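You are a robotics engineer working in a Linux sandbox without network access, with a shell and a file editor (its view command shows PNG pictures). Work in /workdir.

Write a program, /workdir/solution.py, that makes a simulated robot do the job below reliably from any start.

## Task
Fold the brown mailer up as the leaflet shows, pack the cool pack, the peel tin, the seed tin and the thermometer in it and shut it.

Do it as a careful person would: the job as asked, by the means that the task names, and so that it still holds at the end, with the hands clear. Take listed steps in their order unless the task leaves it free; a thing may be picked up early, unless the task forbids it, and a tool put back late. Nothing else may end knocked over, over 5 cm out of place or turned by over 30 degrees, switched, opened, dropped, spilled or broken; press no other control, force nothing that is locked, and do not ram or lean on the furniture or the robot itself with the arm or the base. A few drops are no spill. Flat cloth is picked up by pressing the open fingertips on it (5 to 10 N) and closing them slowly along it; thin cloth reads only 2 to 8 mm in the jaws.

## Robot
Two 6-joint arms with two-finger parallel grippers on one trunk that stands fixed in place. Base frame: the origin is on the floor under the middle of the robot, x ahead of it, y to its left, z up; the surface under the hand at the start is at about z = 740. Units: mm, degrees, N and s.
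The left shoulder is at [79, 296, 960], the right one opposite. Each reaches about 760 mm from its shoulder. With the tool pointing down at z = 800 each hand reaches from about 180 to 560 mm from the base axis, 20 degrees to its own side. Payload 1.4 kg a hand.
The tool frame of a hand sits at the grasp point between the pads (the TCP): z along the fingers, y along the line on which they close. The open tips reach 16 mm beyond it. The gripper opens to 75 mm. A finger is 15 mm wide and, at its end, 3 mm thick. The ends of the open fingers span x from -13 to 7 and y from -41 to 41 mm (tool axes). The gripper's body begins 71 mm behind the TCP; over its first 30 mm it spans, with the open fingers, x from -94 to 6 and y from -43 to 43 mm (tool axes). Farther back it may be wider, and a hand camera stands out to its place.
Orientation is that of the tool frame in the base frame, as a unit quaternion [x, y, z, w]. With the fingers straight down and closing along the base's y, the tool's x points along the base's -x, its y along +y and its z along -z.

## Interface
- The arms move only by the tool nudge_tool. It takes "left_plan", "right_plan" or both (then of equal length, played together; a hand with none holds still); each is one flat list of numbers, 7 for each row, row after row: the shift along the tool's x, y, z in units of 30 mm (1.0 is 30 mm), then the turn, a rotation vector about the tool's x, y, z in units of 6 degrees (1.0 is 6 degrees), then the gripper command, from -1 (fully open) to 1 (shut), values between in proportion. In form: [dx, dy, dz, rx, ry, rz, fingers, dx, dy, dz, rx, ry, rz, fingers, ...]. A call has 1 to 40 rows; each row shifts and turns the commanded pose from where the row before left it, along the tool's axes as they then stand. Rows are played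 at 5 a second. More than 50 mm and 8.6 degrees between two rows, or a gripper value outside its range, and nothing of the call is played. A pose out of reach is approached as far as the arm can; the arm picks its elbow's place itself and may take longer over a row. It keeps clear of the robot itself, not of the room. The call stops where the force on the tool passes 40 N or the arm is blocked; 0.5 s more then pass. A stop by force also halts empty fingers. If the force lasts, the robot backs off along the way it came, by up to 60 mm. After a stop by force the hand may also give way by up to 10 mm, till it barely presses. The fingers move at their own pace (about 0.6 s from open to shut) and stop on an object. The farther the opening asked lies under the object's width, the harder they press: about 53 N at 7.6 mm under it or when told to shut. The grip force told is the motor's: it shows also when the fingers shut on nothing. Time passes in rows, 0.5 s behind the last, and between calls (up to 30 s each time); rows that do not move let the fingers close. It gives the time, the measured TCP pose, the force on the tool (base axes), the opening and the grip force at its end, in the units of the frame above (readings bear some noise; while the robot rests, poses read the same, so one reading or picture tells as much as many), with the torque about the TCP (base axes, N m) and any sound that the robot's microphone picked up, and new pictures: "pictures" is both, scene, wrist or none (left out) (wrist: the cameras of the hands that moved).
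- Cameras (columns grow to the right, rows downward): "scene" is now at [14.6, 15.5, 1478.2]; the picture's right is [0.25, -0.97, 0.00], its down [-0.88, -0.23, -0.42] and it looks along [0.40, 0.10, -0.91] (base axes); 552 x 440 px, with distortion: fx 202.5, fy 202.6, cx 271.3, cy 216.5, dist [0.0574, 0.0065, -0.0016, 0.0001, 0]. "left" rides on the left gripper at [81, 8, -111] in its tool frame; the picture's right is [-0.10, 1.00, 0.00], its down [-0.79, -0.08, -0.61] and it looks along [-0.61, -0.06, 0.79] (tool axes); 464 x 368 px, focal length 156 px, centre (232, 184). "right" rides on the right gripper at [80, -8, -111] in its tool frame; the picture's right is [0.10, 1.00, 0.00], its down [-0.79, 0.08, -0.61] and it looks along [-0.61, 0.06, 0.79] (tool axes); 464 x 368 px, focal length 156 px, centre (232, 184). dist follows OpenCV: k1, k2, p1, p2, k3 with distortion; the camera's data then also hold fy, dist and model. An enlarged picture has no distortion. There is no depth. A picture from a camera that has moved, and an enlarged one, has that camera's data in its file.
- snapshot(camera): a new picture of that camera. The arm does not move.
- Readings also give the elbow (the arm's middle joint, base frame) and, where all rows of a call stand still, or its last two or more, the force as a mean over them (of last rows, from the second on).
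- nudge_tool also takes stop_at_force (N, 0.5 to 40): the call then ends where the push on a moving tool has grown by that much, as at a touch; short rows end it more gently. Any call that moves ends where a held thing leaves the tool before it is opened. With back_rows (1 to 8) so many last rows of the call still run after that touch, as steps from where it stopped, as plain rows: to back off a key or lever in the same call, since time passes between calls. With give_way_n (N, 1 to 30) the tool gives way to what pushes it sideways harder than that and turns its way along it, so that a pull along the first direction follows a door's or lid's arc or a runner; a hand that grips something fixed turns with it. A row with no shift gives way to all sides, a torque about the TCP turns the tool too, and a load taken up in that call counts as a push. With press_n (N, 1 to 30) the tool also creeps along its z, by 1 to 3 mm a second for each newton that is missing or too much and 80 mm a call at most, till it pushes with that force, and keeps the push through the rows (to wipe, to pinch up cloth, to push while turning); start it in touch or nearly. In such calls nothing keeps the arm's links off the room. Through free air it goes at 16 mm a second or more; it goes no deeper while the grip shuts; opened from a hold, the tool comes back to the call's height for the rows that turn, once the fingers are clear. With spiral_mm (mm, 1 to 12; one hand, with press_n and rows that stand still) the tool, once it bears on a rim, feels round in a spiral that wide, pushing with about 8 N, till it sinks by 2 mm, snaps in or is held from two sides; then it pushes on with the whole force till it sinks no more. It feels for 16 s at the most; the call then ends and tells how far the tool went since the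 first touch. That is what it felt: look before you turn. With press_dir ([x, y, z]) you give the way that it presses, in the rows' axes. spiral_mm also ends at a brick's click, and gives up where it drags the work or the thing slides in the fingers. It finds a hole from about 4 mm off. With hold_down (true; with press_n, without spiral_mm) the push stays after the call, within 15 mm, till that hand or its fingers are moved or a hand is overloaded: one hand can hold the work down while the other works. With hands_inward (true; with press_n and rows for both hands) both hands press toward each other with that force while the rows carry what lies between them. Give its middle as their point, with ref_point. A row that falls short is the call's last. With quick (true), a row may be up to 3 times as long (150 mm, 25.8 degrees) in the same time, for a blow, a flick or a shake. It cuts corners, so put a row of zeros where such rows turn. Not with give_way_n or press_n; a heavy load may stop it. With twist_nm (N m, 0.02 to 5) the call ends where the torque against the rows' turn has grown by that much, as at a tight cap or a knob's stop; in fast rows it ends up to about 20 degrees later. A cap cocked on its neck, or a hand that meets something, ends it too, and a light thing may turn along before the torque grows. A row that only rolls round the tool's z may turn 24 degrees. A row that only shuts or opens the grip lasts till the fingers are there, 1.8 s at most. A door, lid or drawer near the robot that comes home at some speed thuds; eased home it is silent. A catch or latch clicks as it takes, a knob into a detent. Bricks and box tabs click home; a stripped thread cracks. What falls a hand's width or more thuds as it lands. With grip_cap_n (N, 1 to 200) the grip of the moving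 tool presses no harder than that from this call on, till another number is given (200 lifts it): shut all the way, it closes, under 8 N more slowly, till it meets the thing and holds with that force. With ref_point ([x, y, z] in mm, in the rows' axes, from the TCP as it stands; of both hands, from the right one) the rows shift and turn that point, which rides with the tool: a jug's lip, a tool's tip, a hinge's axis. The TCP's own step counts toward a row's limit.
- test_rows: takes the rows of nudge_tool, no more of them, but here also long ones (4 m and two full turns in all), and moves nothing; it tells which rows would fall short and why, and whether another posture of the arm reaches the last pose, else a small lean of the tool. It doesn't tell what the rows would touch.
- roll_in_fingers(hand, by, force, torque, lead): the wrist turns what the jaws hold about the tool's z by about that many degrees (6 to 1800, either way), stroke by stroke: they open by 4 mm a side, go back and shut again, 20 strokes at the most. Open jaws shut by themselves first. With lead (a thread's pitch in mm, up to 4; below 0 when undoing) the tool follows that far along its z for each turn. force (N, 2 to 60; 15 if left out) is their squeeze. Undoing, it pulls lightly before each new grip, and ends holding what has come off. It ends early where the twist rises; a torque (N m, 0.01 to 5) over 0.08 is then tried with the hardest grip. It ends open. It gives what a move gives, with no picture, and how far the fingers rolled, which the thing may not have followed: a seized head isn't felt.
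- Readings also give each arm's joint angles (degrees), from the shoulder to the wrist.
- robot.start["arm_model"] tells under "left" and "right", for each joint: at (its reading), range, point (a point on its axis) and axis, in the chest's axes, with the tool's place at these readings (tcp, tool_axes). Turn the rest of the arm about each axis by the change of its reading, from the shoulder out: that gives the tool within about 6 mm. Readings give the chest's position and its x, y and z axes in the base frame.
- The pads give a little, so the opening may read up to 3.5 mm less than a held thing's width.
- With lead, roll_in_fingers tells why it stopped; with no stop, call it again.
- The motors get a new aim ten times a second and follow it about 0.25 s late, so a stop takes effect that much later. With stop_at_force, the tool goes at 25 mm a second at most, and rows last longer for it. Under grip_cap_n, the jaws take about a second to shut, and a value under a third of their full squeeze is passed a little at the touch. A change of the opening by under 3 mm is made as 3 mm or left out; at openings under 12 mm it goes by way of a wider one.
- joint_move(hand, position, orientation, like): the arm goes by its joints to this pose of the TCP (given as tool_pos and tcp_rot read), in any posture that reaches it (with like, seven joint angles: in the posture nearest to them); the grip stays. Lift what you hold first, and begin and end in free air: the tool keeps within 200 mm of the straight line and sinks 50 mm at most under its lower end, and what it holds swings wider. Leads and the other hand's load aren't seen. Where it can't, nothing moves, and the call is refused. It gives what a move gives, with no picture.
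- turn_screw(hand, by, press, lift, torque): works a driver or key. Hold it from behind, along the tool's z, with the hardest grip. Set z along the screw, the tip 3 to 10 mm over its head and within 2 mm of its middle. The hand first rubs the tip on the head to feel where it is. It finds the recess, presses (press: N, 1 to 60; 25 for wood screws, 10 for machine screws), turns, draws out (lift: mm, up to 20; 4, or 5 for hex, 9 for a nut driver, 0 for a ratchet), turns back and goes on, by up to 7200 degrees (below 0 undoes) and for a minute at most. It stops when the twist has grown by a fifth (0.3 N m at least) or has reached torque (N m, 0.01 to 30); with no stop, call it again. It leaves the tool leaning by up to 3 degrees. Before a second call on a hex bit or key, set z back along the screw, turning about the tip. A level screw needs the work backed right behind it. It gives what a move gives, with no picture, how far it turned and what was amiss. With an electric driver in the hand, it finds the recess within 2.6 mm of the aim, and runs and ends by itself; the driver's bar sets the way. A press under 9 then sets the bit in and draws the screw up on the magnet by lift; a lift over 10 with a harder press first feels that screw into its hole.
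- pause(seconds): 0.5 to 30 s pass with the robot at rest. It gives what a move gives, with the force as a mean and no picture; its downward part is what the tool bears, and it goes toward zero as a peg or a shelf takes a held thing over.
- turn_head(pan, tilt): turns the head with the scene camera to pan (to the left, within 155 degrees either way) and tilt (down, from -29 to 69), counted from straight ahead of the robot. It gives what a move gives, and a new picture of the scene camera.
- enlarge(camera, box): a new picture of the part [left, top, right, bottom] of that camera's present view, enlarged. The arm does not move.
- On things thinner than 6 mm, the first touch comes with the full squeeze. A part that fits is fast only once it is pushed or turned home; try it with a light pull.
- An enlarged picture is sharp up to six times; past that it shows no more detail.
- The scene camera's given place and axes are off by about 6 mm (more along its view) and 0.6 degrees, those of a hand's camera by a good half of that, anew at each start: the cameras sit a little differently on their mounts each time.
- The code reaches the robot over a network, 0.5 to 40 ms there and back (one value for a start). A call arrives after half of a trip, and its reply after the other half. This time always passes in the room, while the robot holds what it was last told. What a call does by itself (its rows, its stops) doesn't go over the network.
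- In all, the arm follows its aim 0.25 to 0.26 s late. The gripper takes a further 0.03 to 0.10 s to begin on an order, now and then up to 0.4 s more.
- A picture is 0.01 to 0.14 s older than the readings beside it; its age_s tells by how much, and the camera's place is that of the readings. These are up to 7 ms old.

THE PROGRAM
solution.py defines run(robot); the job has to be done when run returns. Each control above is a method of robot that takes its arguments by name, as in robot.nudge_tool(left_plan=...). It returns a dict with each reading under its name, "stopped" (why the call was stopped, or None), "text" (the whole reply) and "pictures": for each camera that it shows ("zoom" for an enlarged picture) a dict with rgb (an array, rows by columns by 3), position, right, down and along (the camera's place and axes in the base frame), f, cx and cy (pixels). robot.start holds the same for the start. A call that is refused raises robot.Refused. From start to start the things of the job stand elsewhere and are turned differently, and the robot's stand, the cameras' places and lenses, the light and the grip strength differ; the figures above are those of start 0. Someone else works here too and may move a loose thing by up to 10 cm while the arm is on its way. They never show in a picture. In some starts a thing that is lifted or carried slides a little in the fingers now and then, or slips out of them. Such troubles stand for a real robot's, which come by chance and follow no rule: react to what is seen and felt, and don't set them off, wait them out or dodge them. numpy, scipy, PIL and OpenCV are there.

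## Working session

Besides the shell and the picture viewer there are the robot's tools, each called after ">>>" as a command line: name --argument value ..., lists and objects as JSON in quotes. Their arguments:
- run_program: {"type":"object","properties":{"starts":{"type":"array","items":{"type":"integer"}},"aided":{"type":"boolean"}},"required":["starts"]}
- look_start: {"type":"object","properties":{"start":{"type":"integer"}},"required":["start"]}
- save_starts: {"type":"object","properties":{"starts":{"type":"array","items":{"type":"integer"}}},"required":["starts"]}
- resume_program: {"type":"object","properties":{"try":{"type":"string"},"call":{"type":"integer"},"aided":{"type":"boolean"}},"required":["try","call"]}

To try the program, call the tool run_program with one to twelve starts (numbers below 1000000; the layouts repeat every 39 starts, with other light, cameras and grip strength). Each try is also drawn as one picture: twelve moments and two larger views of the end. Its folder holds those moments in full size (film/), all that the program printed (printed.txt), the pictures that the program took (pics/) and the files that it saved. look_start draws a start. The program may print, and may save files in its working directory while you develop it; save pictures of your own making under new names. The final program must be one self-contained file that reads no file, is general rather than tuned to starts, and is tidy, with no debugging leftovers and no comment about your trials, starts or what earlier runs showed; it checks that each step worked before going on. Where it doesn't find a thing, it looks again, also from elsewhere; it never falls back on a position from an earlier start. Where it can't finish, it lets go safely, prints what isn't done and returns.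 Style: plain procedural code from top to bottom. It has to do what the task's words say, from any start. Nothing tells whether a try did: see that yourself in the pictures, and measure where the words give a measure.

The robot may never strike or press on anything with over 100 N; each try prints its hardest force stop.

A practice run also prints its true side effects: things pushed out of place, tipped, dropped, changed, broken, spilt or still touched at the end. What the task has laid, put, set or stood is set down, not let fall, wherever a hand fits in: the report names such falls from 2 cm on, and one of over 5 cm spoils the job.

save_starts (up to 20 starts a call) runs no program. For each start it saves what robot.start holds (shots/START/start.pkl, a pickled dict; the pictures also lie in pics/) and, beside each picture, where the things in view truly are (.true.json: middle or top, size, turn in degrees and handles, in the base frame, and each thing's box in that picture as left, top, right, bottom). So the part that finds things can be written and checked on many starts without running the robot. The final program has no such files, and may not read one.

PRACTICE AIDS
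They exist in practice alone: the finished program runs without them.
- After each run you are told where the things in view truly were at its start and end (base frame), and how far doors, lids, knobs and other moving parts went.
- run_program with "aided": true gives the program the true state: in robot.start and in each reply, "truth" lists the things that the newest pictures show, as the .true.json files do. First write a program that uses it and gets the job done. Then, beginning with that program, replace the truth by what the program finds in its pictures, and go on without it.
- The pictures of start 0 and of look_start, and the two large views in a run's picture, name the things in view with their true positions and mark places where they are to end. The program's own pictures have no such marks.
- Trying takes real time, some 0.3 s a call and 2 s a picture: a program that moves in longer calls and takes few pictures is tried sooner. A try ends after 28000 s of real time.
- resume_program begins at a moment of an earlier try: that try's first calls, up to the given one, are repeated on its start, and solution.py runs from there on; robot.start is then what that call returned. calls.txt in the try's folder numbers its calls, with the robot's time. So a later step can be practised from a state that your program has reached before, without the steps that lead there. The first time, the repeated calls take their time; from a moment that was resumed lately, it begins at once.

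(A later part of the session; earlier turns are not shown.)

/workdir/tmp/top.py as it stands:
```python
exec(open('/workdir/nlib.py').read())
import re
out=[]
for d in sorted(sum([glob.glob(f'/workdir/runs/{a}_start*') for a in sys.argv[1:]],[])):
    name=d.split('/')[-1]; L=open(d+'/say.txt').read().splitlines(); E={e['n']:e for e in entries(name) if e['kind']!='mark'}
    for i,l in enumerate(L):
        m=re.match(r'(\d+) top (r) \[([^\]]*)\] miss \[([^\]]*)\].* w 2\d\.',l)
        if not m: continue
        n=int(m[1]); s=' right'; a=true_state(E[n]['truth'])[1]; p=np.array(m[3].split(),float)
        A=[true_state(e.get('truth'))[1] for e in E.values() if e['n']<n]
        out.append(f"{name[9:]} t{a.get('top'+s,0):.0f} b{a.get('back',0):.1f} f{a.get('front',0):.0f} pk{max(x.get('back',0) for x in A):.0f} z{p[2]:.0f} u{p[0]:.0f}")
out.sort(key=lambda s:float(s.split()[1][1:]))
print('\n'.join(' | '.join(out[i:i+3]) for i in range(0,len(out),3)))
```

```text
truly, parts that move: brown mailer right back ear turns from 90 (shut) to 0 (open) degrees: 0 at the start, -26.9 to 141.6 on the way, 89.5 at the end; brown mailer right lid wing turns from 90 (shut) to 0 (open) degrees: 0 at the start, -6.7 to 160.9 on the way, 95.3 at the end; brown mailer left back ear turns from 90 (shut) to 0 (open) degrees: 0 at the start, -26.9 to 142.9 on the way, 89.5 at the end; brown mailer right outer wall turns from 90 (shut) to 0 (open) degrees: -0 at the start, -0.2 to 90.5 on the way, 89.5 at the end; brown mailer right wall top turns from 90 (shut) to 0 (open) degrees: 0 at the start, -0.7 to 90.9 on the way, 89 at the end; brown mailer right inner wall turns from 90 (shut) to 0 (open) degrees: 0 at the start, 0 to 112 on the way, 90.3 at the end; brown mailer left outer wall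 turns from 90 (shut) to 0 (open) degrees: -0 at the start, -0.2 to 90.5 on the way, 89.5 at the end; brown mailer left lid wing turns from 90 (shut) to 0 (open) degrees: 0 at the start, 0 to 162 on the way, 95.9 at the end
49 FAILED moving the thermometer aside the thing is no longer there
138 AGAIN sliding the blank into place
378 STOPPED stopped in row 8 (left hand): the held thing left the tool; the commanded pose i
408 STOPPED stopped in row 5 (left hand): the held thing left the tool; the commanded pose i
408 FAILED packing the cool pack stopped in row 5 (left hand): the held thing left the tool; the commanded pose is now the measured one
422 AGAIN packing the cool pack
The mailer is folded, packed and shut.

start 84: the program ran to its end; ended at 978 s after 568 calls; force stops 0; side effects: none; picture: runs/117_start84/film.png
truly, at the start (base frame, mm): brown mailer middle [391.0, 145.0, 741.0], turned 96.0 degrees; cool pack middle [575.0, 318.0, 749.0], turned 32.0 degrees; brown mailer inside top [387.0, 145.0, 743.0], turned 96.0 degrees; peel tin middle [382.0, 452.0, 749.0], turned 134.0 degrees; seed tin middle [307.0, -107.0, 749.0], turned 5.0 degrees; thermometer middle [576.0, -106.0, 748.0], turned 179.0 degrees; brown mailer left lid wing middle [233.0, 23.0, 741.0], turned to 0.0 degrees (shut 90.0, open 0.0); brown mailer left back ear middle [320.0, 21.0, 741.0], turned to 0.0 degrees (shut 90.0, open 0.0); brown mailer right back ear middle [294.0, 250.0, 741.0], turned to 0.0 degrees (shut 90.0, open 0.0); brown mailer right outer wall middle [377.0, 267.0, 741.0], turned to -0.0 degrees (shut 90.0, open 0.0); brown mailer right wall top middle [373.0, 299.0, 741.0], turned to 0.0 degrees (shut 90.0, open 0.0); brown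 mailer left wall top middle [408.0, -9.0, 741.0], turned to 0.0 degrees (shut 90.0, open 0.0); brown mailer back wall middle [306.0, 135.0, 741.0], turned to -0.0 degrees (shut 90.0, open 0.0); brown mailer left outer wall middle [405.0, 23.0, 741.0], turned to -0.0 degrees (shut 90.0, open 0.0); brown mailer left inner wall middle [412.0, -40.0, 741.0], turned to 0.0 degrees (shut 90.0, open 0.0); brown mailer right inner wall middle [370.0, 330.0, 741.0], turned to 0.0 degrees (shut 90.0, open 0.0)
truly, at the end (base frame, mm): brown mailer middle [404.0, 5.0, 741.0], turned -91.0 degrees; brown mailer left wall top middle [405.0, 95.0, 799.0], turned to 92.7 degrees (shut 90.0, open 0.0); brown mailer left front ear middle [373.0, 95.0, 770.0], turned to 89.5 degrees (shut 90.0, open 0.0); brown mailer left outer wall middle [406.0, 98.0, 771.0], turned to 89.5 degrees (shut 90.0, open 0.0); brown mailer right wall top middle [402.0, -86.0, 800.0], turned to 89.7 degrees (shut 90.0, open 0.0); brown mailer right front ear middle [370.0, -85.0, 770.0], turned to 89.5 degrees (shut 90.0, open 0.0); brown mailer left inner wall middle [405.0, 91.0, 771.0], turned to 86.6 degrees (shut 90.0, open 0.0); brown mailer left lid wing middle [406.0, 85.0, 776.0], turned to 94.7 degrees (shut 90.0, open 0.0); brown mailer right outer wall middle [402.0, -89.0, 771.0], turned to 89.5 degrees (shut 90.0, open 0.0); brown mailer right inner wall middle [402.0, -82.0, 771.0], turned to 89.6 degrees (shut 90.0, open 0.0); brown mailer right lid wing middle [403.0, -75.0, 776.0], turned to 95.7 degrees (shut 90.0, open 0.0); brown mailer front wall middle [347.0, 6.0, 770.0], turned to 89.1 degrees (shut 90.0, open 0.0); brown mailer tuck flap middle [350.0, 6.0, 769.0], turned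 to 88.5 degrees (shut 90.0, open 0.0); brown mailer lid middle [404.0, 5.0, 797.0], turned to 91.1 degrees (shut 90.0, open 0.0); brown mailer back wall middle [460.0, 4.0, 771.0], turned to 91.3 degrees (shut 90.0, open 0.0)
truly, parts that move: brown mailer left lid wing turns from 90 (shut) to 0 (open) degrees: 0 at the start, -7.2 to 160.1 on the way, 94.7 at the end; brown mailer left back ear turns from 90 (shut) to 0 (open) degrees: 0 at the start, -27.8 to 143.7 on the way, 89.5 at the end; brown mailer right back ear turns from 90 (shut) to 0 (open) degrees: 0 at the start, -27.8 to 144.7 on the way, 89.5 at the end; brown mailer right outer wall turns from 90 (shut) to 0 (open) degrees: -0 at the start, -0.1 to 90.7 on the way, 89.5 at the end; brown mailer right wall top turns from 90 (shut) to 0 (open) degrees: 0 at the start, -0.3 to 91.4 on the way, 89.7 at the end; brown mailer left wall top turns from 90 (shut) to 0 (open) degrees: 0 at the start, -0.3 to 99.4 on the way, 92.7 at the end; brown mailer back wall turns from 90 (shut) to 0 (open) degrees: -0 at the start, -0 to 147.7 on the way, 91.3 at the end; brown mailer left outer wall turns from 90 (shut) to 0 (open) degrees: -0 at the start, -0.1 to 90.5 on the way, 89.5 at the end
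120 AGAIN sliding the blank into place
187 STOPPED stopped in row 6 (right hand): the held thing left the tool; the commanded pose 
317 STOPPED stopped in row 8 (right hand): the held thing left the tool; the commanded pose 
361 STOPPED stopped in row 8 (left hand): the held thing left the tool; the commanded pose i
362 STOPPED stopped in row 5 (left hand): the held thing left the tool; the commanded pose i
388 FAILED packing the cool pack the thing is no longer there
402 AGAIN packing the cool pack
The mailer is folded, packed and shut.

start 85: the program ran to its end; ended at 1066 s after 636 calls; force stops 0; side effects: none; picture: runs/117_start85/film.png
truly, at the start (base frame, mm): brown mailer middle [514.0, 7.0, 741.0], turned 87.0 degrees; cool pack middle [534.0, 297.0, 749.0], turned -153.0 degrees; brown mailer inside top [510.0, 7.0, 743.0], turned 87.0 degrees; peel tin middle [692.0, 280.0, 749.0], turned -113.0 degrees; seed tin middle [407.0, -214.0, 749.0], turned 155.0 degrees; thermometer middle [629.0, -244.0, 748.0], turned -121.0 degrees; brown mailer left lid wing middle [338.0, -86.0, 741.0], turned to 0.0 degrees (shut 90.0, open 0.0); brown mailer left back ear middle [424.0, -103.0, 741.0], turned to 0.0 degrees (shut 90.0, open 0.0); brown mailer lid middle [345.0, 17.0, 741.0], turned to -0.0 degrees (shut 90.0, open 0.0); brown mailer tuck flap middle [265.0, 22.0, 741.0], turned to -0.0 degrees (shut 90.0, open 0.0); brown mailer back wall middle [429.0, 12.0, 741.0], turned to -0.0 degrees (shut 90.0, open 0.0); brown mailer left wall top middle [505.0, -148.0, 741.0], turned to 0.0 degrees (shut 90.0, open 0.0); brown mailer left outer wall middle [507.0, -115.0, 741.0], turned to -0.0 degrees (shut 90.0, open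 0.0); brown mailer left inner wall middle [503.0, -179.0, 741.0], turned to 0.0 degrees (shut 90.0, open 0.0); brown mailer right lid wing middle [350.0, 120.0, 741.0], turned to 0.0 degrees (shut 90.0, open 0.0); brown mailer left front ear middle [592.0, -112.0, 741.0], turned to -0.0 degrees (shut 90.0, open 0.0)
truly, at the end (base frame, mm): brown mailer middle [402.0, 10.0, 741.0], turned -91.0 degrees; brown mailer left wall top middle [403.0, 101.0, 799.0], turned to 91.3 degrees (shut 90.0, open 0.0); brown mailer left front ear middle [371.0, 101.0, 770.0], turned to 89.5 degrees (shut 90.0, open 0.0); brown mailer left outer wall middle [403.0, 104.0, 771.0], turned to 89.5 degrees (shut 90.0, open 0.0); brown mailer left inner wall middle [403.0, 97.0, 771.0], turned to 88.0 degrees (shut 90.0, open 0.0); brown mailer left lid wing middle [403.0, 90.0, 776.0], turned to 95.1 degrees (shut 90.0, open 0.0); brown mailer right wall top middle [401.0, -80.0, 800.0], turned to 86.1 degrees (shut 90.0, open 0.0); brown mailer right front ear middle [369.0, -79.0, 770.0], turned to 89.5 degrees (shut 90.0, open 0.0); brown mailer right outer wall middle [401.0, -83.0, 771.0], turned to 89.5 degrees (shut 90.0, open 0.0); brown mailer right inner wall middle [401.0, -76.0, 771.0], turned to 93.2 degrees (shut 90.0, open 0.0); brown mailer right lid wing middle [401.0, -69.0, 776.0], turned to 96.2 degrees (shut 90.0, open 0.0); brown mailer front wall middle [345.0, 11.0, 770.0], turned to 89.1 degrees (shut 90.0, open 0.0); brown mailer tuck flap middle [348.0, 11.0, 769.0], turned to 88.5 degrees (shut 90.0, open 0.0); brown mailer lid middle [402.0, 10.0, 797.0], turned to 91.1 degrees (shut 90.0, open 0.0); brown mailer back wall middle [458.0, 10.0, 771.0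], turned to 91.3 degrees (shut 90.0, open 0.0)
truly, parts that move: brown mailer left lid wing turns from 90 (shut) to 0 (open) degrees: 0 at the start, 0 to 161.7 on the way, 95.1 at the end; brown mailer left back ear turns from 90 (shut) to 0 (open) degrees: 0 at the start, -27.8 to 143.8 on the way, 89.5 at the end; brown mailer lid turns from 90 (shut) to 0 (open) degrees: -0 at the start, -48.2 to 91.1 on the way, 91.1 at the end; brown mailer tuck flap turns from 90 (shut) to 0 (open) degrees: -0 at the start, -0 to 126.4 on the way, 88.5 at the end; brown mailer back wall turns from 90 (shut) to 0 (open) degrees: -0 at the start, -0.3 to 148 on the way, 91.3 at the end; brown mailer left wall top turns from 90 (shut) to 0 (open) degrees: 0 at the start, -1.3 to 99.3 on the way, 91.3 at the end; brown mailer left outer wall turns from 90 (shut) to 0 (open) degrees: -0 at the start, -0.9 to 90.5 on the way, 89.5 at the end; brown mailer left inner wall turns from 90 (shut) to 0 (open) degrees: 0 at the start, -0.1 to 110.2 on the way, 88 at the end
49 FAILED moving the cool pack aside the thing is no longer there
58 AGAIN moving the cool pack aside
107 FAILED moving the thermometer aside the thing is no longer there
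114 AGAIN moving the thermometer aside
120 FAILED moving the thermometer aside the thing is no longer there
127 AGAIN moving the thermometer aside
133 FAILED moving the thermometer aside the thing is no longer there
140 AGAIN moving the thermometer aside
190 AGAIN sliding the blank into place
198 AGAIN sliding the blank into place
395 STOPPED stopped in row 7 (right hand): the held thing left the tool; the commanded pose 
424 AGAIN lifting the left inner wall
452 STOPPED stopped in row 7 (left hand): the held thing left the tool; the commanded pose i
453 STOPPED stopped in row 4 (left hand): the held thing left the tool; the commanded pose i
The mailer is folded, packed and shut.
```

```bash
cd /workdir; cat src/f_things.py; cat lg.sh; grep -n "still\|no longer" runs/117_start*/say.txt | head -120
```

```text
# ---------------------------------------------------------------- finding the things to be packed

THINGS = {'cool pack': (84, 50, 18), 'peel tin': (46, 46, 18), 'seed tin': (46, 46, 18), 'thermometer': (60, 32, 16)}


def outline(name, margin, z):
    """Points round a thing at a height, by so many millimetres outside it."""
    length, breadth, _ = THINGS[name]
    P = np.c_[cs(np.arange(5, 360, 10)), sn(np.arange(5, 360, 10))]
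    if length > breadth:
        P /= (P ** 10).sum(1)[:, None] ** .1
    return np.c_[P * [length / 2 + margin, breadth / 2 + margin], np.full(len(P), z)]


def likeness(name, t, J, px):
    """How much each pixel looks like the thing (blue, orange, gold, or colourless print), and how unlike what is round it."""
    warm, red = t[..., 1], t[..., 1] / 2 - t[..., 2]
    if name == 'peel tin':
        xx, xy, yy = (blur(j, px) for j in J)
        crossing = np.sqrt(np.maximum(xx + yy - np.hypot(xx - yy, 2 * xy), 0))
        coloured, dark = np.clip((abs(warm) - .15) / .12, 0, 1), np.clip((-blur(t[..., 0], px) - .45) / .25, 0, 1)
        busy = np.clip(np.sqrt(J[0] + J[2]) / .04 - .4, 0, 1.5)
        return np.tanh(crossing / .05) - 2 * coloured - 2 * dark, busy * (1 - blur(coloured, 1))
    orange = np.clip((red - .33) / .12, 0, 1)
    like = {'cool pack': np.clip((-warm - .25) / .2, 0, 1), 'thermometer': orange,
            'seed tin': np.clip((warm - .55) / .15, 0, 1) * (1 - 2 * orange)}[name]
    return like, like.clip(0)


def fit_thing(p, name, middle, reach, z=0):
    """The place (x, y, yaw) near the middle that looks most like the thing standing at that height, and its score."""
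    t, (length, breadth, height) = against_table(p), THINGS[name]
    J, px = edge_tensor(t), p['f'] / norm(p['pose'][:3, 3] - [*middle, TABLE])
    like, unlike = likeness(name, t, J, 4 * px)
    inside = np.concatenate([outline(name, margin, z + height)[::step] for margin, step in ((-3, 2), (-8, 3), (-14, 4))])
    around = outline(name, 16, z + 9)[::2]

    def rough(places):
        return gathered(p, like, inside, places) - gathered(p, unlike, around, places)

    def score(places):
        top, foot = (project(p, placed(outline(name, 0, z + h), places)) for h in (height - 1, 1))
        along = np.roll(top, 1, 1) - np.roll(top, -1, 1)
        out = along @ [[0, 1], [-1, 0]] / (norm(along, axis=2, keepdims=True) + 1e-6)
        out *= np.sign(((top - top.mean(1, keepdims=True)) * out).sum(2, keepdims=True)) * (1 + 1.5 * px)
        limb = np.where(((foot - top) * out).sum(2, keepdims=True) > 0, foot, top)
        if name == 'peel tin':
            return rough(places) + np.tanh(edge_strength(J, top, along) / .05).mean(1)
        return rough(places) + (sample(like, limb - out) - sample(unlike, limb + out)).mean(1)

    places = grid(*(np.arange(m - r, m + r + 1, 6) for m, r in zip(middle, np.broadcast_to(reach, 2))), [0])
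    turns = np.arange(0, 180, 20) if length > breadth else [0]
    places = (places[np.argsort(rough(places))[-300:], None] + np.outer(turns, UP)).reshape(-1, 3)
    for step in 2.5, 1, .4:
        near = np.arange(-3, 4) * step
        places = places[score(places).argmax()] + grid(near, near, 2 * near if length > breadth else [0])
    scores = score(places)
    return places[scores.argmax()], scores.max()


def in_mailer(place):
    return (abs(xf(inv(G['B']), [*place[:2], TABLE])[:2]) < (86, 56)).all()


def rest_height(name, place):
    """How high over the table a thing stands at a place: on the mailer's floor, or on what is packed there."""
    below = [p[3] + THINGS[other][2] for other, p in G['things'].items()
             if other in G['packed'] and other != name and norm(p[:2] - place[:2]) < 30]
    return max(below, default=CARD * in_mailer(place))


def find(name):
    """Finds a thing where it was last, or else anywhere on the table, with the hands out of the way."""
    for out in None, 480, 310, 560:
        place = G['things'].get(name)
        if out:
            go_home(out=out)
            place = fit_thing(overview(), name, (460, 0), (290, 620))[0]
        if place is not None:
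            z = rest_height(name, place)
            place, score = fit_thing(zoom([*place[:2], TABLE + z], 150), name, place[:2], 50, z)
            dbg(score < 1.2 and say(name, 'score %.2f' % score))
            if score > 1:
                G['things'][name] = np.r_[place, z]
                dbg(report_item(name))
                return
    raise Unfinished(f'the {name} is not to be found')


# ---------------------------------------------------------------- moving the things

def jaws(place, toward, lean, w, lift=0):
    """The hand astride a thing that stands at a place (x, y, yaw, height), or so much higher."""
    return goal(aim(lean, toward), [*place[:2], TABLE + place[3] + 12.5 + lift], (-2, 0, 9), w=w)


def obstacles(name):
    """Points on the raised parts of the mailer and on the other things."""
    card = xf(G['B'], card_points(G['folds'], 9))
    things = [placed(outline(other, margin, p[3] + THINGS[other][2]), p[None, :3])[0]
              for other, p in G['things'].items() if other != name for margin in (0, -10)]
    return np.concatenate([card[card[:, 2] > TABLE + 8]] + things)


def clearance(g, points):
    """How near the fingers and the gripper's body come to the points."""
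    x, y, z = xf(inv(g['T']), points).T
    back, thick = (np.interp(-z, [-16, 0, 20, 33, 56], sizes) for sizes in ([6, 15, 38, 50, 92], [3, 5.5, 10, 16, 28]))
    fingers = np.max([x - 6.5, -back - x, abs(y) - g['w'] / 2 - thick, g['w'] / 2 - abs(y), z - 16], 0)
    body = np.max([x - np.where(z < -96, 97, 6.5), -94 - x, abs(y) - 50, z + 56], 0)
    return min(fingers.min(), body.min())


def choose_grip(name, target, leans, slack):
    """The hand, the way that it points, its lean and its opening that best take a thing and set it down at the target."""
    (length, breadth, _), place, points = THINGS[name], G['things'][name], obstacles(name)
    if length > breadth:
        towards = [(place[2] + turn + off, off) for turn in (0, 180) for off in (0, -12, 12, -25, 25, -35, 35)]
    else:
        towards = [(toward, 0) for toward in range(0, 360, 15)]
    grips = []
    for hand in SIDE:
        for lean in leans:
            there = min(room(hand, jaws(target, target[2], lean, 0, lift)['T']) for lift in (0, 80))
            for toward, off in towards:
                g = jaws(place, toward, lean, min(75, breadth + slack + abs(off)))
                reach = min(there, room(hand, g['T']), room(hand, shift(40 * UP) @ g['T']))
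                clear = min(clearance(g, points), 12) if reach > 2.5 else 0
                if clear > 0:
                    worth = min(reach, 14) + 1.5 * clear - abs(off) / 3 - abs(lean - 25) / 10 + 5 * (SIDE[hand] * place[1] > 0)
                    grips.append((worth, hand, toward, off, lean, g['w']))
    return max(grips)[1:] if grips else None


def carry_over(hand, start, end):
    """Carries a thing level and low over the table; to and from the folded mailer it goes high and clear of the lid."""
    shoulder, middle, way = np.array([60, 300 * SIDE[hand], 0]), G['B'][:3, 3], []
    a, b = (xf(g['T'], g['point']) for g in (start, end))
    rolls = [wrapped(azimuth(-g['T'][:, 0]) - azimuth(p - shoulder)) for g, p in ((start, a), (end, b))]
    for t in np.linspace(0, 1, 13):
        p = a + t * (b - a)
        if fold('front') > 30 and 0 < t < 1:
            u, v, z = xf(inv(G['B']), p)
            p = xf(G['B'], [u, min(v, 5 + 1.5 * max(abs(u) - 190, 0)), z])
        turn = azimuth(p - shoulder) + np.interp(t, [.25, .8], rolls) - azimuth(-end['T'][:, 0])
        p[2] = TABLE + np.interp(norm((p - middle)[:2]), [170, 240], [100 if fold('front') > 30 else 48, 48])
        way.append(goal(rot(UP, turn) @ end['T'][:3, :3], p, end['point']))
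    drive({hand: way}, 40, 7.5, carrying=True)


def set_down(hand, name, g):
    drive({hand: [moved(g, shift(18 * UP)), moved(g, shift(-1.5 * UP))]}, 10, settle=1, carrying=True)
    dbg(sh('down', hand))
    drive({hand: dict(g, w=THINGS[name][1] + 9)}, settle=2, grip_cap_n=200)
    drive({hand: [drawn_back(stay(hand), 10, 18), above(drawn_back(stay(hand), 25), 110)]}, 20)


def still_there(hand, name, mm):
    """A thing's place as the hand's camera shows it; it has to be within so many millimetres of the one known."""
    place = G['things'][name]
    seen, score = fit_thing(hand_view(hand), name, place[:2], 60, place[3])
    dbg(say('near', seen - place[:3], '%.2f' % score))
    if score < .7 or norm(seen[:2] - place[:2]) > mm:
        raise Stopped('the thing is no longer there')
    return np.r_[seen, place[3]]


def move_thing(name, target, leans):
    """Takes a thing to the target (x, y, yaw, height); tells whether there was a grip for that."""
    grip = choose_grip(name, target, leans, 28) or choose_grip(name, target, leans, 12)
    dbg(say('grip', name, grip))
    if not grip:
        return False
    (hand, toward, off, lean, w), place, breadth = grip, G['things'][name], THINGS[name][1]
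    travel({hand: [above(stay(hand, w=w), 150), jaws(place, toward, lean, w, 75)]}, settle=1)
    place = G['things'][name] = still_there(hand, name, 25)
    if THINGS[name][0] > breadth:
        toward += wrapped(place[2] + off - toward, 180)
    for lift in 25, 0:
        drive({hand: jaws(place, toward, lean, w, lift)}, 15)
        still_there(hand, name, 18)
    if where(hand)[2, 3] > stay(hand)['T'][2, 3] + 6:
        raise Stopped('a finger stands on something')
    drive({hand: stay(hand, w=0)}, settle=5, grip_cap_n=30)
    dbg(sh('holds', hand))
    if not breadth - 6 < width(hand) < breadth + 5:
        raise Stopped('a bad grip')
    start, end = stay(hand), jaws(target, target[2], lean, 0)
    try:
        carry_over(hand, start, end)
        call('pause', seconds=.5)
        held = xf(where(hand), start['point']) - (TABLE + 12.5) * UP
        seen, score = fit_thing(hand_view(hand), name, held[:2], 15, held[2])
        slid = np.clip((seen[:2] - held[:2]) @ [cs(target[2]), sn(target[2])], -12, 12) * (score > .6)
        dbg(say('in hand', seen[:2] - held[:2], '%.2f' % score, width(hand)))
        if width(hand) < breadth - 8:
            raise Stopped('the thing has slipped out')
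        G['things'][name] = target
        set_down(hand, name, moved(end, shift([-slid * cs(target[2]), -slid * sn(target[2]), 0])))
    except Stopped:
        if width(hand) > breadth - 8 and stay(hand)['w'] == 0:
            G['things'][name] = place
            carry_over(hand, stay(hand), start)
            set_down(hand, name, start)
        raise
    return True


def park(name, keep_clear):
    """Sets a thing down at its side of the table, away from the others and from the points to be kept clear."""
    s = np.sign(G['things'][name][1])
    spots = grid(np.arange(max(G['edge'] + 60, 330), 600, 15), s * np.arange(390, 501, 15))
    others = np.array([p[:2] for other, p in G['things'].items() if other != name])
    free = np.minimum(norm(spots[:, None] - others, axis=2).min(1) - 110, norm(spots[:, None] - keep_clear, axis=2).min(1) - 85)
    spots = spots[np.argsort(norm(spots - (420, 400 * s), axis=1) - 10 * free.clip(None, 5))]
    if not any(move_thing(name, np.r_[spot, toward * s, 0], range(-30, 51, 10)) for spot in spots[:24:4] for toward in (0, 60, -60)):
        raise Unfinished(f'the {name} is out of reach')


def pack(name, u, base=None):
    """Packs a thing on the floor of the mailer, or on another thing."""
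    spot = G['things'][base][:2] if base else xf(G['B'], [u, 5, 0])[:2]
    G['laid'] = None
    if move_thing(name, np.r_[spot, place_of(G['B'])[2] + 90, rest_height(name, spot)], (20, 25, 30)):
        G['laid'] = name
    elif in_mailer(G['things'][name]):  # too close to a wall for the fingers
        G['packed'].add(name)
    else:
        park(name, G['B'][None, :2, 3])
# condensed log: lg.sh run from to
f=runs/$1/say.txt; [ -f $f ] || f=runs/$1/printed.txt
grep -v " near \| holds \| in hand \| down \| grip \| score \| true \[" $f | awk -v a=${2:-0} -v b=${3:-9999} '$1>=a && $1<=b' | cut -c1-190 | sed 's/ err \[[^]]*\] tilt 0//; s/  */ /g; s/array(//g; s/, 2.8\])//g; s/stopped in row//; s/; the commanded.*//; s/the held thing left the tool/left/' | cut -c1-140
runs/117_start79/say.txt:17:50 FAILED moving the seed tin aside the thing is no longer there
runs/117_start80/say.txt:20:53 FAILED moving the seed tin aside the thing is no longer there
runs/117_start80/say.txt:28:68 FAILED moving the seed tin aside the thing is no longer there
runs/117_start80/say.txt:36:81 FAILED moving the seed tin aside the thing is no longer there
runs/117_start80/say.txt:44:94 FAILED moving the seed tin aside the thing is no longer there
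runs/117_start80/say.txt:52:107 FAILED moving the seed tin aside the thing is no longer there
runs/117_start83/say.txt:15:49 FAILED moving the thermometer aside the thing is no longer there
runs/117_start84/say.txt:120:388 FAILED packing the cool pack the thing is no longer there
runs/117_start85/say.txt:15:49 FAILED moving the cool pack aside the thing is no longer there
runs/117_start85/say.txt:48:107 FAILED moving the thermometer aside the thing is no longer there
runs/117_start85/say.txt:56:120 FAILED moving the thermometer aside the thing is no longer there
runs/117_start85/say.txt:64:133 FAILED moving the thermometer aside the thing is no longer there
runs/117_start99/say.txt:17:50 FAILED moving the peel tin aside the thing is no longer there
runs/117_start99/say.txt:25:65 FAILED moving the peel tin aside the thing is no longer there
runs/117_start99/say.txt:33:78 FAILED moving the peel tin aside the thing is no longer there
```

```bash
cd /workdir; for s in 79 80 83 84 85 99; do echo == $s; grep -B6 "no longer" runs/117_start$s/say.txt | cut -c1-150 | head -24; done; echo; grep -h " near " runs/117_start*/say.txt | awk '{print $NF}' | sort -n | awk '{a[NR]=$1} END{for(i=1;i<=30;i++) printf "%s ", a[i]; print NR}'; sed -n 1,200p runs/117_start78/say.txt | grep -n "peel\|grip" | head -20
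```

```text
== 79
45 thermometer [ 499. -463.  135.    0.] true [502.0, -469.0, 748.0] -46.0 0
45 MARK moving the seed tin aside t=55
46 seed tin [ 530. -302.    0.    0.] true [532.0, -306.0, 749.0] 165.0 0
46 grip seed tin ('right', 345, 0, 30, 74)
48 near [ 0.  -2.5  0. ] 1.22
50 near [-47.6  -7.5   0. ] 1.24
50 FAILED moving the seed tin aside the thing is no longer there
== 80
46 MARK moving the seed tin aside t=56
47 seed tin [ 479. -273.    0.    0.] true [478.0, -274.0, 749.0] -139.0 0
47 grip seed tin ('right', 345, 0, 30, 74)
49 near [-8.9 -5.4  0. ] 0.97
51 near [-0.6  1.5  0. ] 0.90
53 near [-24.5  10.9   0. ] 0.74
53 FAILED moving the seed tin aside the thing is no longer there
--
62 seed tin [ 478. -274.    0.    0.] true [478.0, -274.0, 749.0] -139.0 0
62 AGAIN moving the seed tin aside
62 grip seed tin ('right', 345, 0, 30, 74)
64 near [-7.9 -2.9  0. ] 0.94
66 near [-0.6 -0.8  0. ] 0.91
68 near [-25.5   6.5   0. ] 0.74
68 FAILED moving the seed tin aside the thing is no longer there
--
75 seed tin [ 479. -273.    0.    0.] true [478.0, -274.0, 749.0] -139.0 0
75 AGAIN moving the seed tin aside
75 grip seed tin ('right', 345, 0, 30, 74)
77 near [-10.6  -4.5   0. ] 0.92
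79 near [0. 1. 0.] 0.88
81 near [-24.4   9.5   0. ] 0.73
81 FAILED moving the seed tin aside the thing is no longer there
--
== 83
44 thermometer [ 404. -336.    8.    0.] true [402.0, -337.0, 748.0] -171.0 0
44 MARK moving the thermometer aside t=52
45 thermometer [ 404. -337.    7.    0.] true [402.0, -337.0, 748.0] -171.0 0
45 grip thermometer ('right', np.float64(7.2), 0, 30, 60)
47 near [-4.5 -1.5  1.6] 1.52
49 near [-55.9 -54.    9.2] 1.66
49 FAILED moving the thermometer aside the thing is no longer there
== 84
378 MARK packing the cool pack t=678
379 cool pack score 0.69
384 cool pack [471. 402.   1.   0.] true [489.0, 398.0, 749.0] 0.0 0
384 grip cool pack ('left', np.float64(0.8), 0, 25, 75)
386 near [-4.5  2.1  0.4] 1.72
388 near [-49.5  -5.4   0. ] 1.71
388 FAILED packing the cool pack the thing is no longer there
== 85
44 thermometer [ 620. -238.   60.    0.] true [629.0, -244.0, 748.0] -121.0 0
44 MARK moving the cool pack aside t=54
45 cool pack [521. 299.  29.   0.] true [534.0, 297.0, 749.0] -153.0 0
45 grip cool pack ('left', np.float64(29.0), 0, 30, 75)
47 near [-7.6  2.5 -1. ] 1.70
49 near [ 50.3 -20.5 -10. ] 1.20
49 FAILED moving the cool pack aside the thing is no longer there
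--
100 MARK moving the thermometer aside t=120
101 thermometer [ 620. -238.   60.    0.] true [629.0, -244.0, 748.0] -121.0 0
101 grip thermometer ('right', np.float64(60.0), 0, 40, 60)
103 near [-0.4 -1.4 -2. ] 1.50
105 near [-1.4 -1.4  1.2] 1.45
107 near [-18.  -26.1   2. ] 1.03
107 FAILED moving the thermometer aside the thing is no longer there
--
114 thermometer [ 606. -231.   67.    0.] true [629.0, -244.0, 748.0] -121.0 0
114 AGAIN moving the thermometer aside
114 grip thermometer ('right', np.float64(67.2), 0, 40, 60)
116 near [14.1 -7.6 -6.4] 1.51
118 near [-1.  -5.1 -1.6] 1.42
120 near [-11.6 -16.6  -0.8] 0.98
120 FAILED moving the thermometer aside the thing is no longer there
--
== 99
45 cool pack [375. 361.  61.   0.] true [386.0, 360.0, 749.0] -120.0 0
45 MARK moving the peel tin aside t=53
46 peel tin [599. 254.   0.   0.] true [610.0, 251.0, 749.0] 120.0 0
46 grip peel tin ('left', 345, 0, 30, 74)
48 near [1.  5.6 0. ] 1.61
50 near [-52.9 -30.4   0. ] 1.41
50 FAILED moving the peel tin aside the thing is no longer there
--
59 peel tin [547. 223.   0.   0.] true [558.0, 220.0, 749.0] 117.0 0
59 AGAIN moving the peel tin aside
59 grip peel tin ('left', 345, 0, 30, 74)
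61 near [-0.4  4.1  0. ] 1.56
63 near [0. 0. 0.] 1.35
65 near [-4.6  2.1  0. ] 0.69
65 FAILED moving the peel tin aside the thing is no longer there
--
72 peel tin [547. 223.   0.   0.] true [558.0, 220.0, 749.0] 117.0 0
72 AGAIN moving the peel tin aside
72 grip peel tin ('left', 345, 0, 30, 74)
74 near [0.4 4.6 0. ] 1.56
76 near [-0.6 -0.6  0. ] 1.34
78 near [-6.   2.1  0. ] 0.67
78 FAILED moving the peel tin aside the thing is no longer there

0.67 0.69 0.73 0.74 0.74 0.74 0.75 0.77 0.81 0.82 0.84 0.88 0.90 0.90 0.90 0.91 0.91 0.91 0.92 0.93 0.93 0.93 0.94 0.94 0.95 0.95 0.97 0.97 0.97 0.98 266
7:42 peel tin [208. 372.   0.   0.] true [207.0, 375.0, 749.0] 32.0 0
12:45 MARK moving the peel tin aside t=54
13:46 peel tin [207. 373.   0.   0.] true [207.0, 375.0, 749.0] 32.0 0
16:47 grip thermometer ('right', np.float64(274.6), 0, 20, 60)
28:71 grip seed tin ('right', 345, 0, 30, 74)
99:348 grip cool pack ('left', np.float64(311.2), 0, 25, 75)
108:366 MARK packing the peel tin t=666
109:367 peel tin [209. 373.   0.   0.] true [207.0, 375.0, 749.0] 32.0 0
110:367 grip peel tin ('left', 90, 0, 25, 74)
111:368 FAILED packing the peel tin out of reach
113:375 peel tin [209. 373.   0.   0.] true [207.0, 375.0, 749.0] 32.0 0
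114:375 AGAIN packing the peel tin
115:375 grip peel tin ('left', 90, 0, 25, 74)
116:376 FAILED packing the peel tin out of reach
118:383 peel tin [209. 373.   0.   0.] true [207.0, 375.0, 749.0] 32.0 0
119:383 AGAIN packing the peel tin
120:383 grip peel tin ('left', 90, 0, 25, 74)
121:384 FAILED packing the peel tin out of reach
123:391 peel tin [209. 373.   0.   0.] true [207.0, 375.0, 749.0] 32.0 0
124:391 AGAIN packing the peel tin
```

```bash
cd /workdir; cat tmp/txt.py; python3 tmp/txt.py 117_start78 367 369 | cut -c1-900; cat nlib.py | head -40
```

```text
exec(open('/workdir/nlib.py').read())
name=sys.argv[1]; a,b=int(sys.argv[2]),int(sys.argv[3])
for e in entries(name):
    if a<=e['n']<=b and e['kind']!='mark':
        t=e.get('text','')
        lines=[l for l in t.split('\n') if 'reach' in l or 'stop' in l or 'meet' in l or 'heard' in l or 'short' in l]
        ar=e.get('args',{})
        print(e['n'],e['kind'],{k:(len(v)//7 if 'plan' in k else v) for k,v in ar.items() if k not in('box','orientation','like')}, [l[:300] for l in lines])
        if '-p' in sys.argv and 'left_tool_pos' in e: print('    L',e['left_tool_pos'],e['left_contact_force'],e['left_grip_width'],' R',e['right_tool_pos'],e['right_contact_force'],e['right_grip_width'])
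367 enlarge {'camera': 'scene'} []
368 nudge_tool {'left_plan': 20} ["left hand out of reach, approached as far as the arm can: row 10 (row 10: the arm would meet the robot's body; short by 3.0 mm and 4.0 degrees)", 'stops so far: 1, the hardest at 40 N']
369 nudge_tool {'left_plan': 1, 'grip_cap_n': 200} ['stops so far: 1, the hardest at 40 N']
import glob
for f in sorted(glob.glob('/workdir/src/*.py')) + ['/workdir/dev/dev.py']: exec(compile(open(f).read(), f, 'exec'))
exec(open('/workdir/top.py').read().split("if __name__")[0])
DRY = True
class Replay:
    """Serves the logged replies in order."""
    def __init__(s, name):
        s.name = name; s.E = {e['n']: e for e in entries(name) if e['kind'] != 'mark'}; s.start = s.get(min(s.E)); s.n = min(s.E)
    def get(s, n):
        e = {k: v for k, v in s.E[n].items() if k not in ('G', 'kind', 'n', 'args')}
        if len(e.get('pictures', {})) == 1: e['pictures'] = {next(iter(e['pictures'])): picture(s.name, s.E[n])}
        return e
    def __getattr__(s, a):
        def f(**k):
            s.n += 1
            while s.E[s.n]['kind'] != a: s.n += 1
            return s.get(s.n)
        return f
def at(name, n, E=None):
    """G as it was at a call, and that call's picture."""
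    E = E or entries(name); L = [e for e in E if e['n'] <= n and e['kind'] != 'mark']
    G.update(L[-1]['G']); G['reply'] = [e for e in L if 'left_tool_pos' in e][-1]; TRUTH[:] = L[-1].get('truth') or []; LOG[0] = n + 1
    if not L[-1].get('pictures'): return
    p = picture(name, L[-1]); c = L[-1]['args']['camera']
    return dict(p, pose=camera(p) @ G['eye'] if c == 'scene' else where(c) @ mount(c, G[c]['errors']))
def draw(p, B, folds, im=None, col=(0, 255, 0)):
    im = p['rgb'][..., ::-1].copy() if im is None else im
    for T, loop in zip(frames(folds).values(), LOOPS): cv2.polylines(im, [np.int32(project(p, xf(B @ T, loop)) * 16)], True, col, 1, cv2.LINE_AA, 4)
    return im
def montage(ims, cols, scale=1, out='/workdir/tmp/m.png'):
    h, w = max(i.shape[0] for i in ims), max(i.shape[1] for i in ims); ims = [cv2.copyMakeBorder(i, 0, h - i.shape[0], 0, w - i.shape[1], 0) for i in ims]
    ims += [ims[0] * 0] * (-len(ims) % cols)
    cv2.imwrite(out, cv2.resize(np.vstack([np.hstack(ims[i:i + cols]) for i in range(0, len(ims), cols)]), None, fx=scale, fy=scale, interpolation=cv2.INTER_AREA))
```

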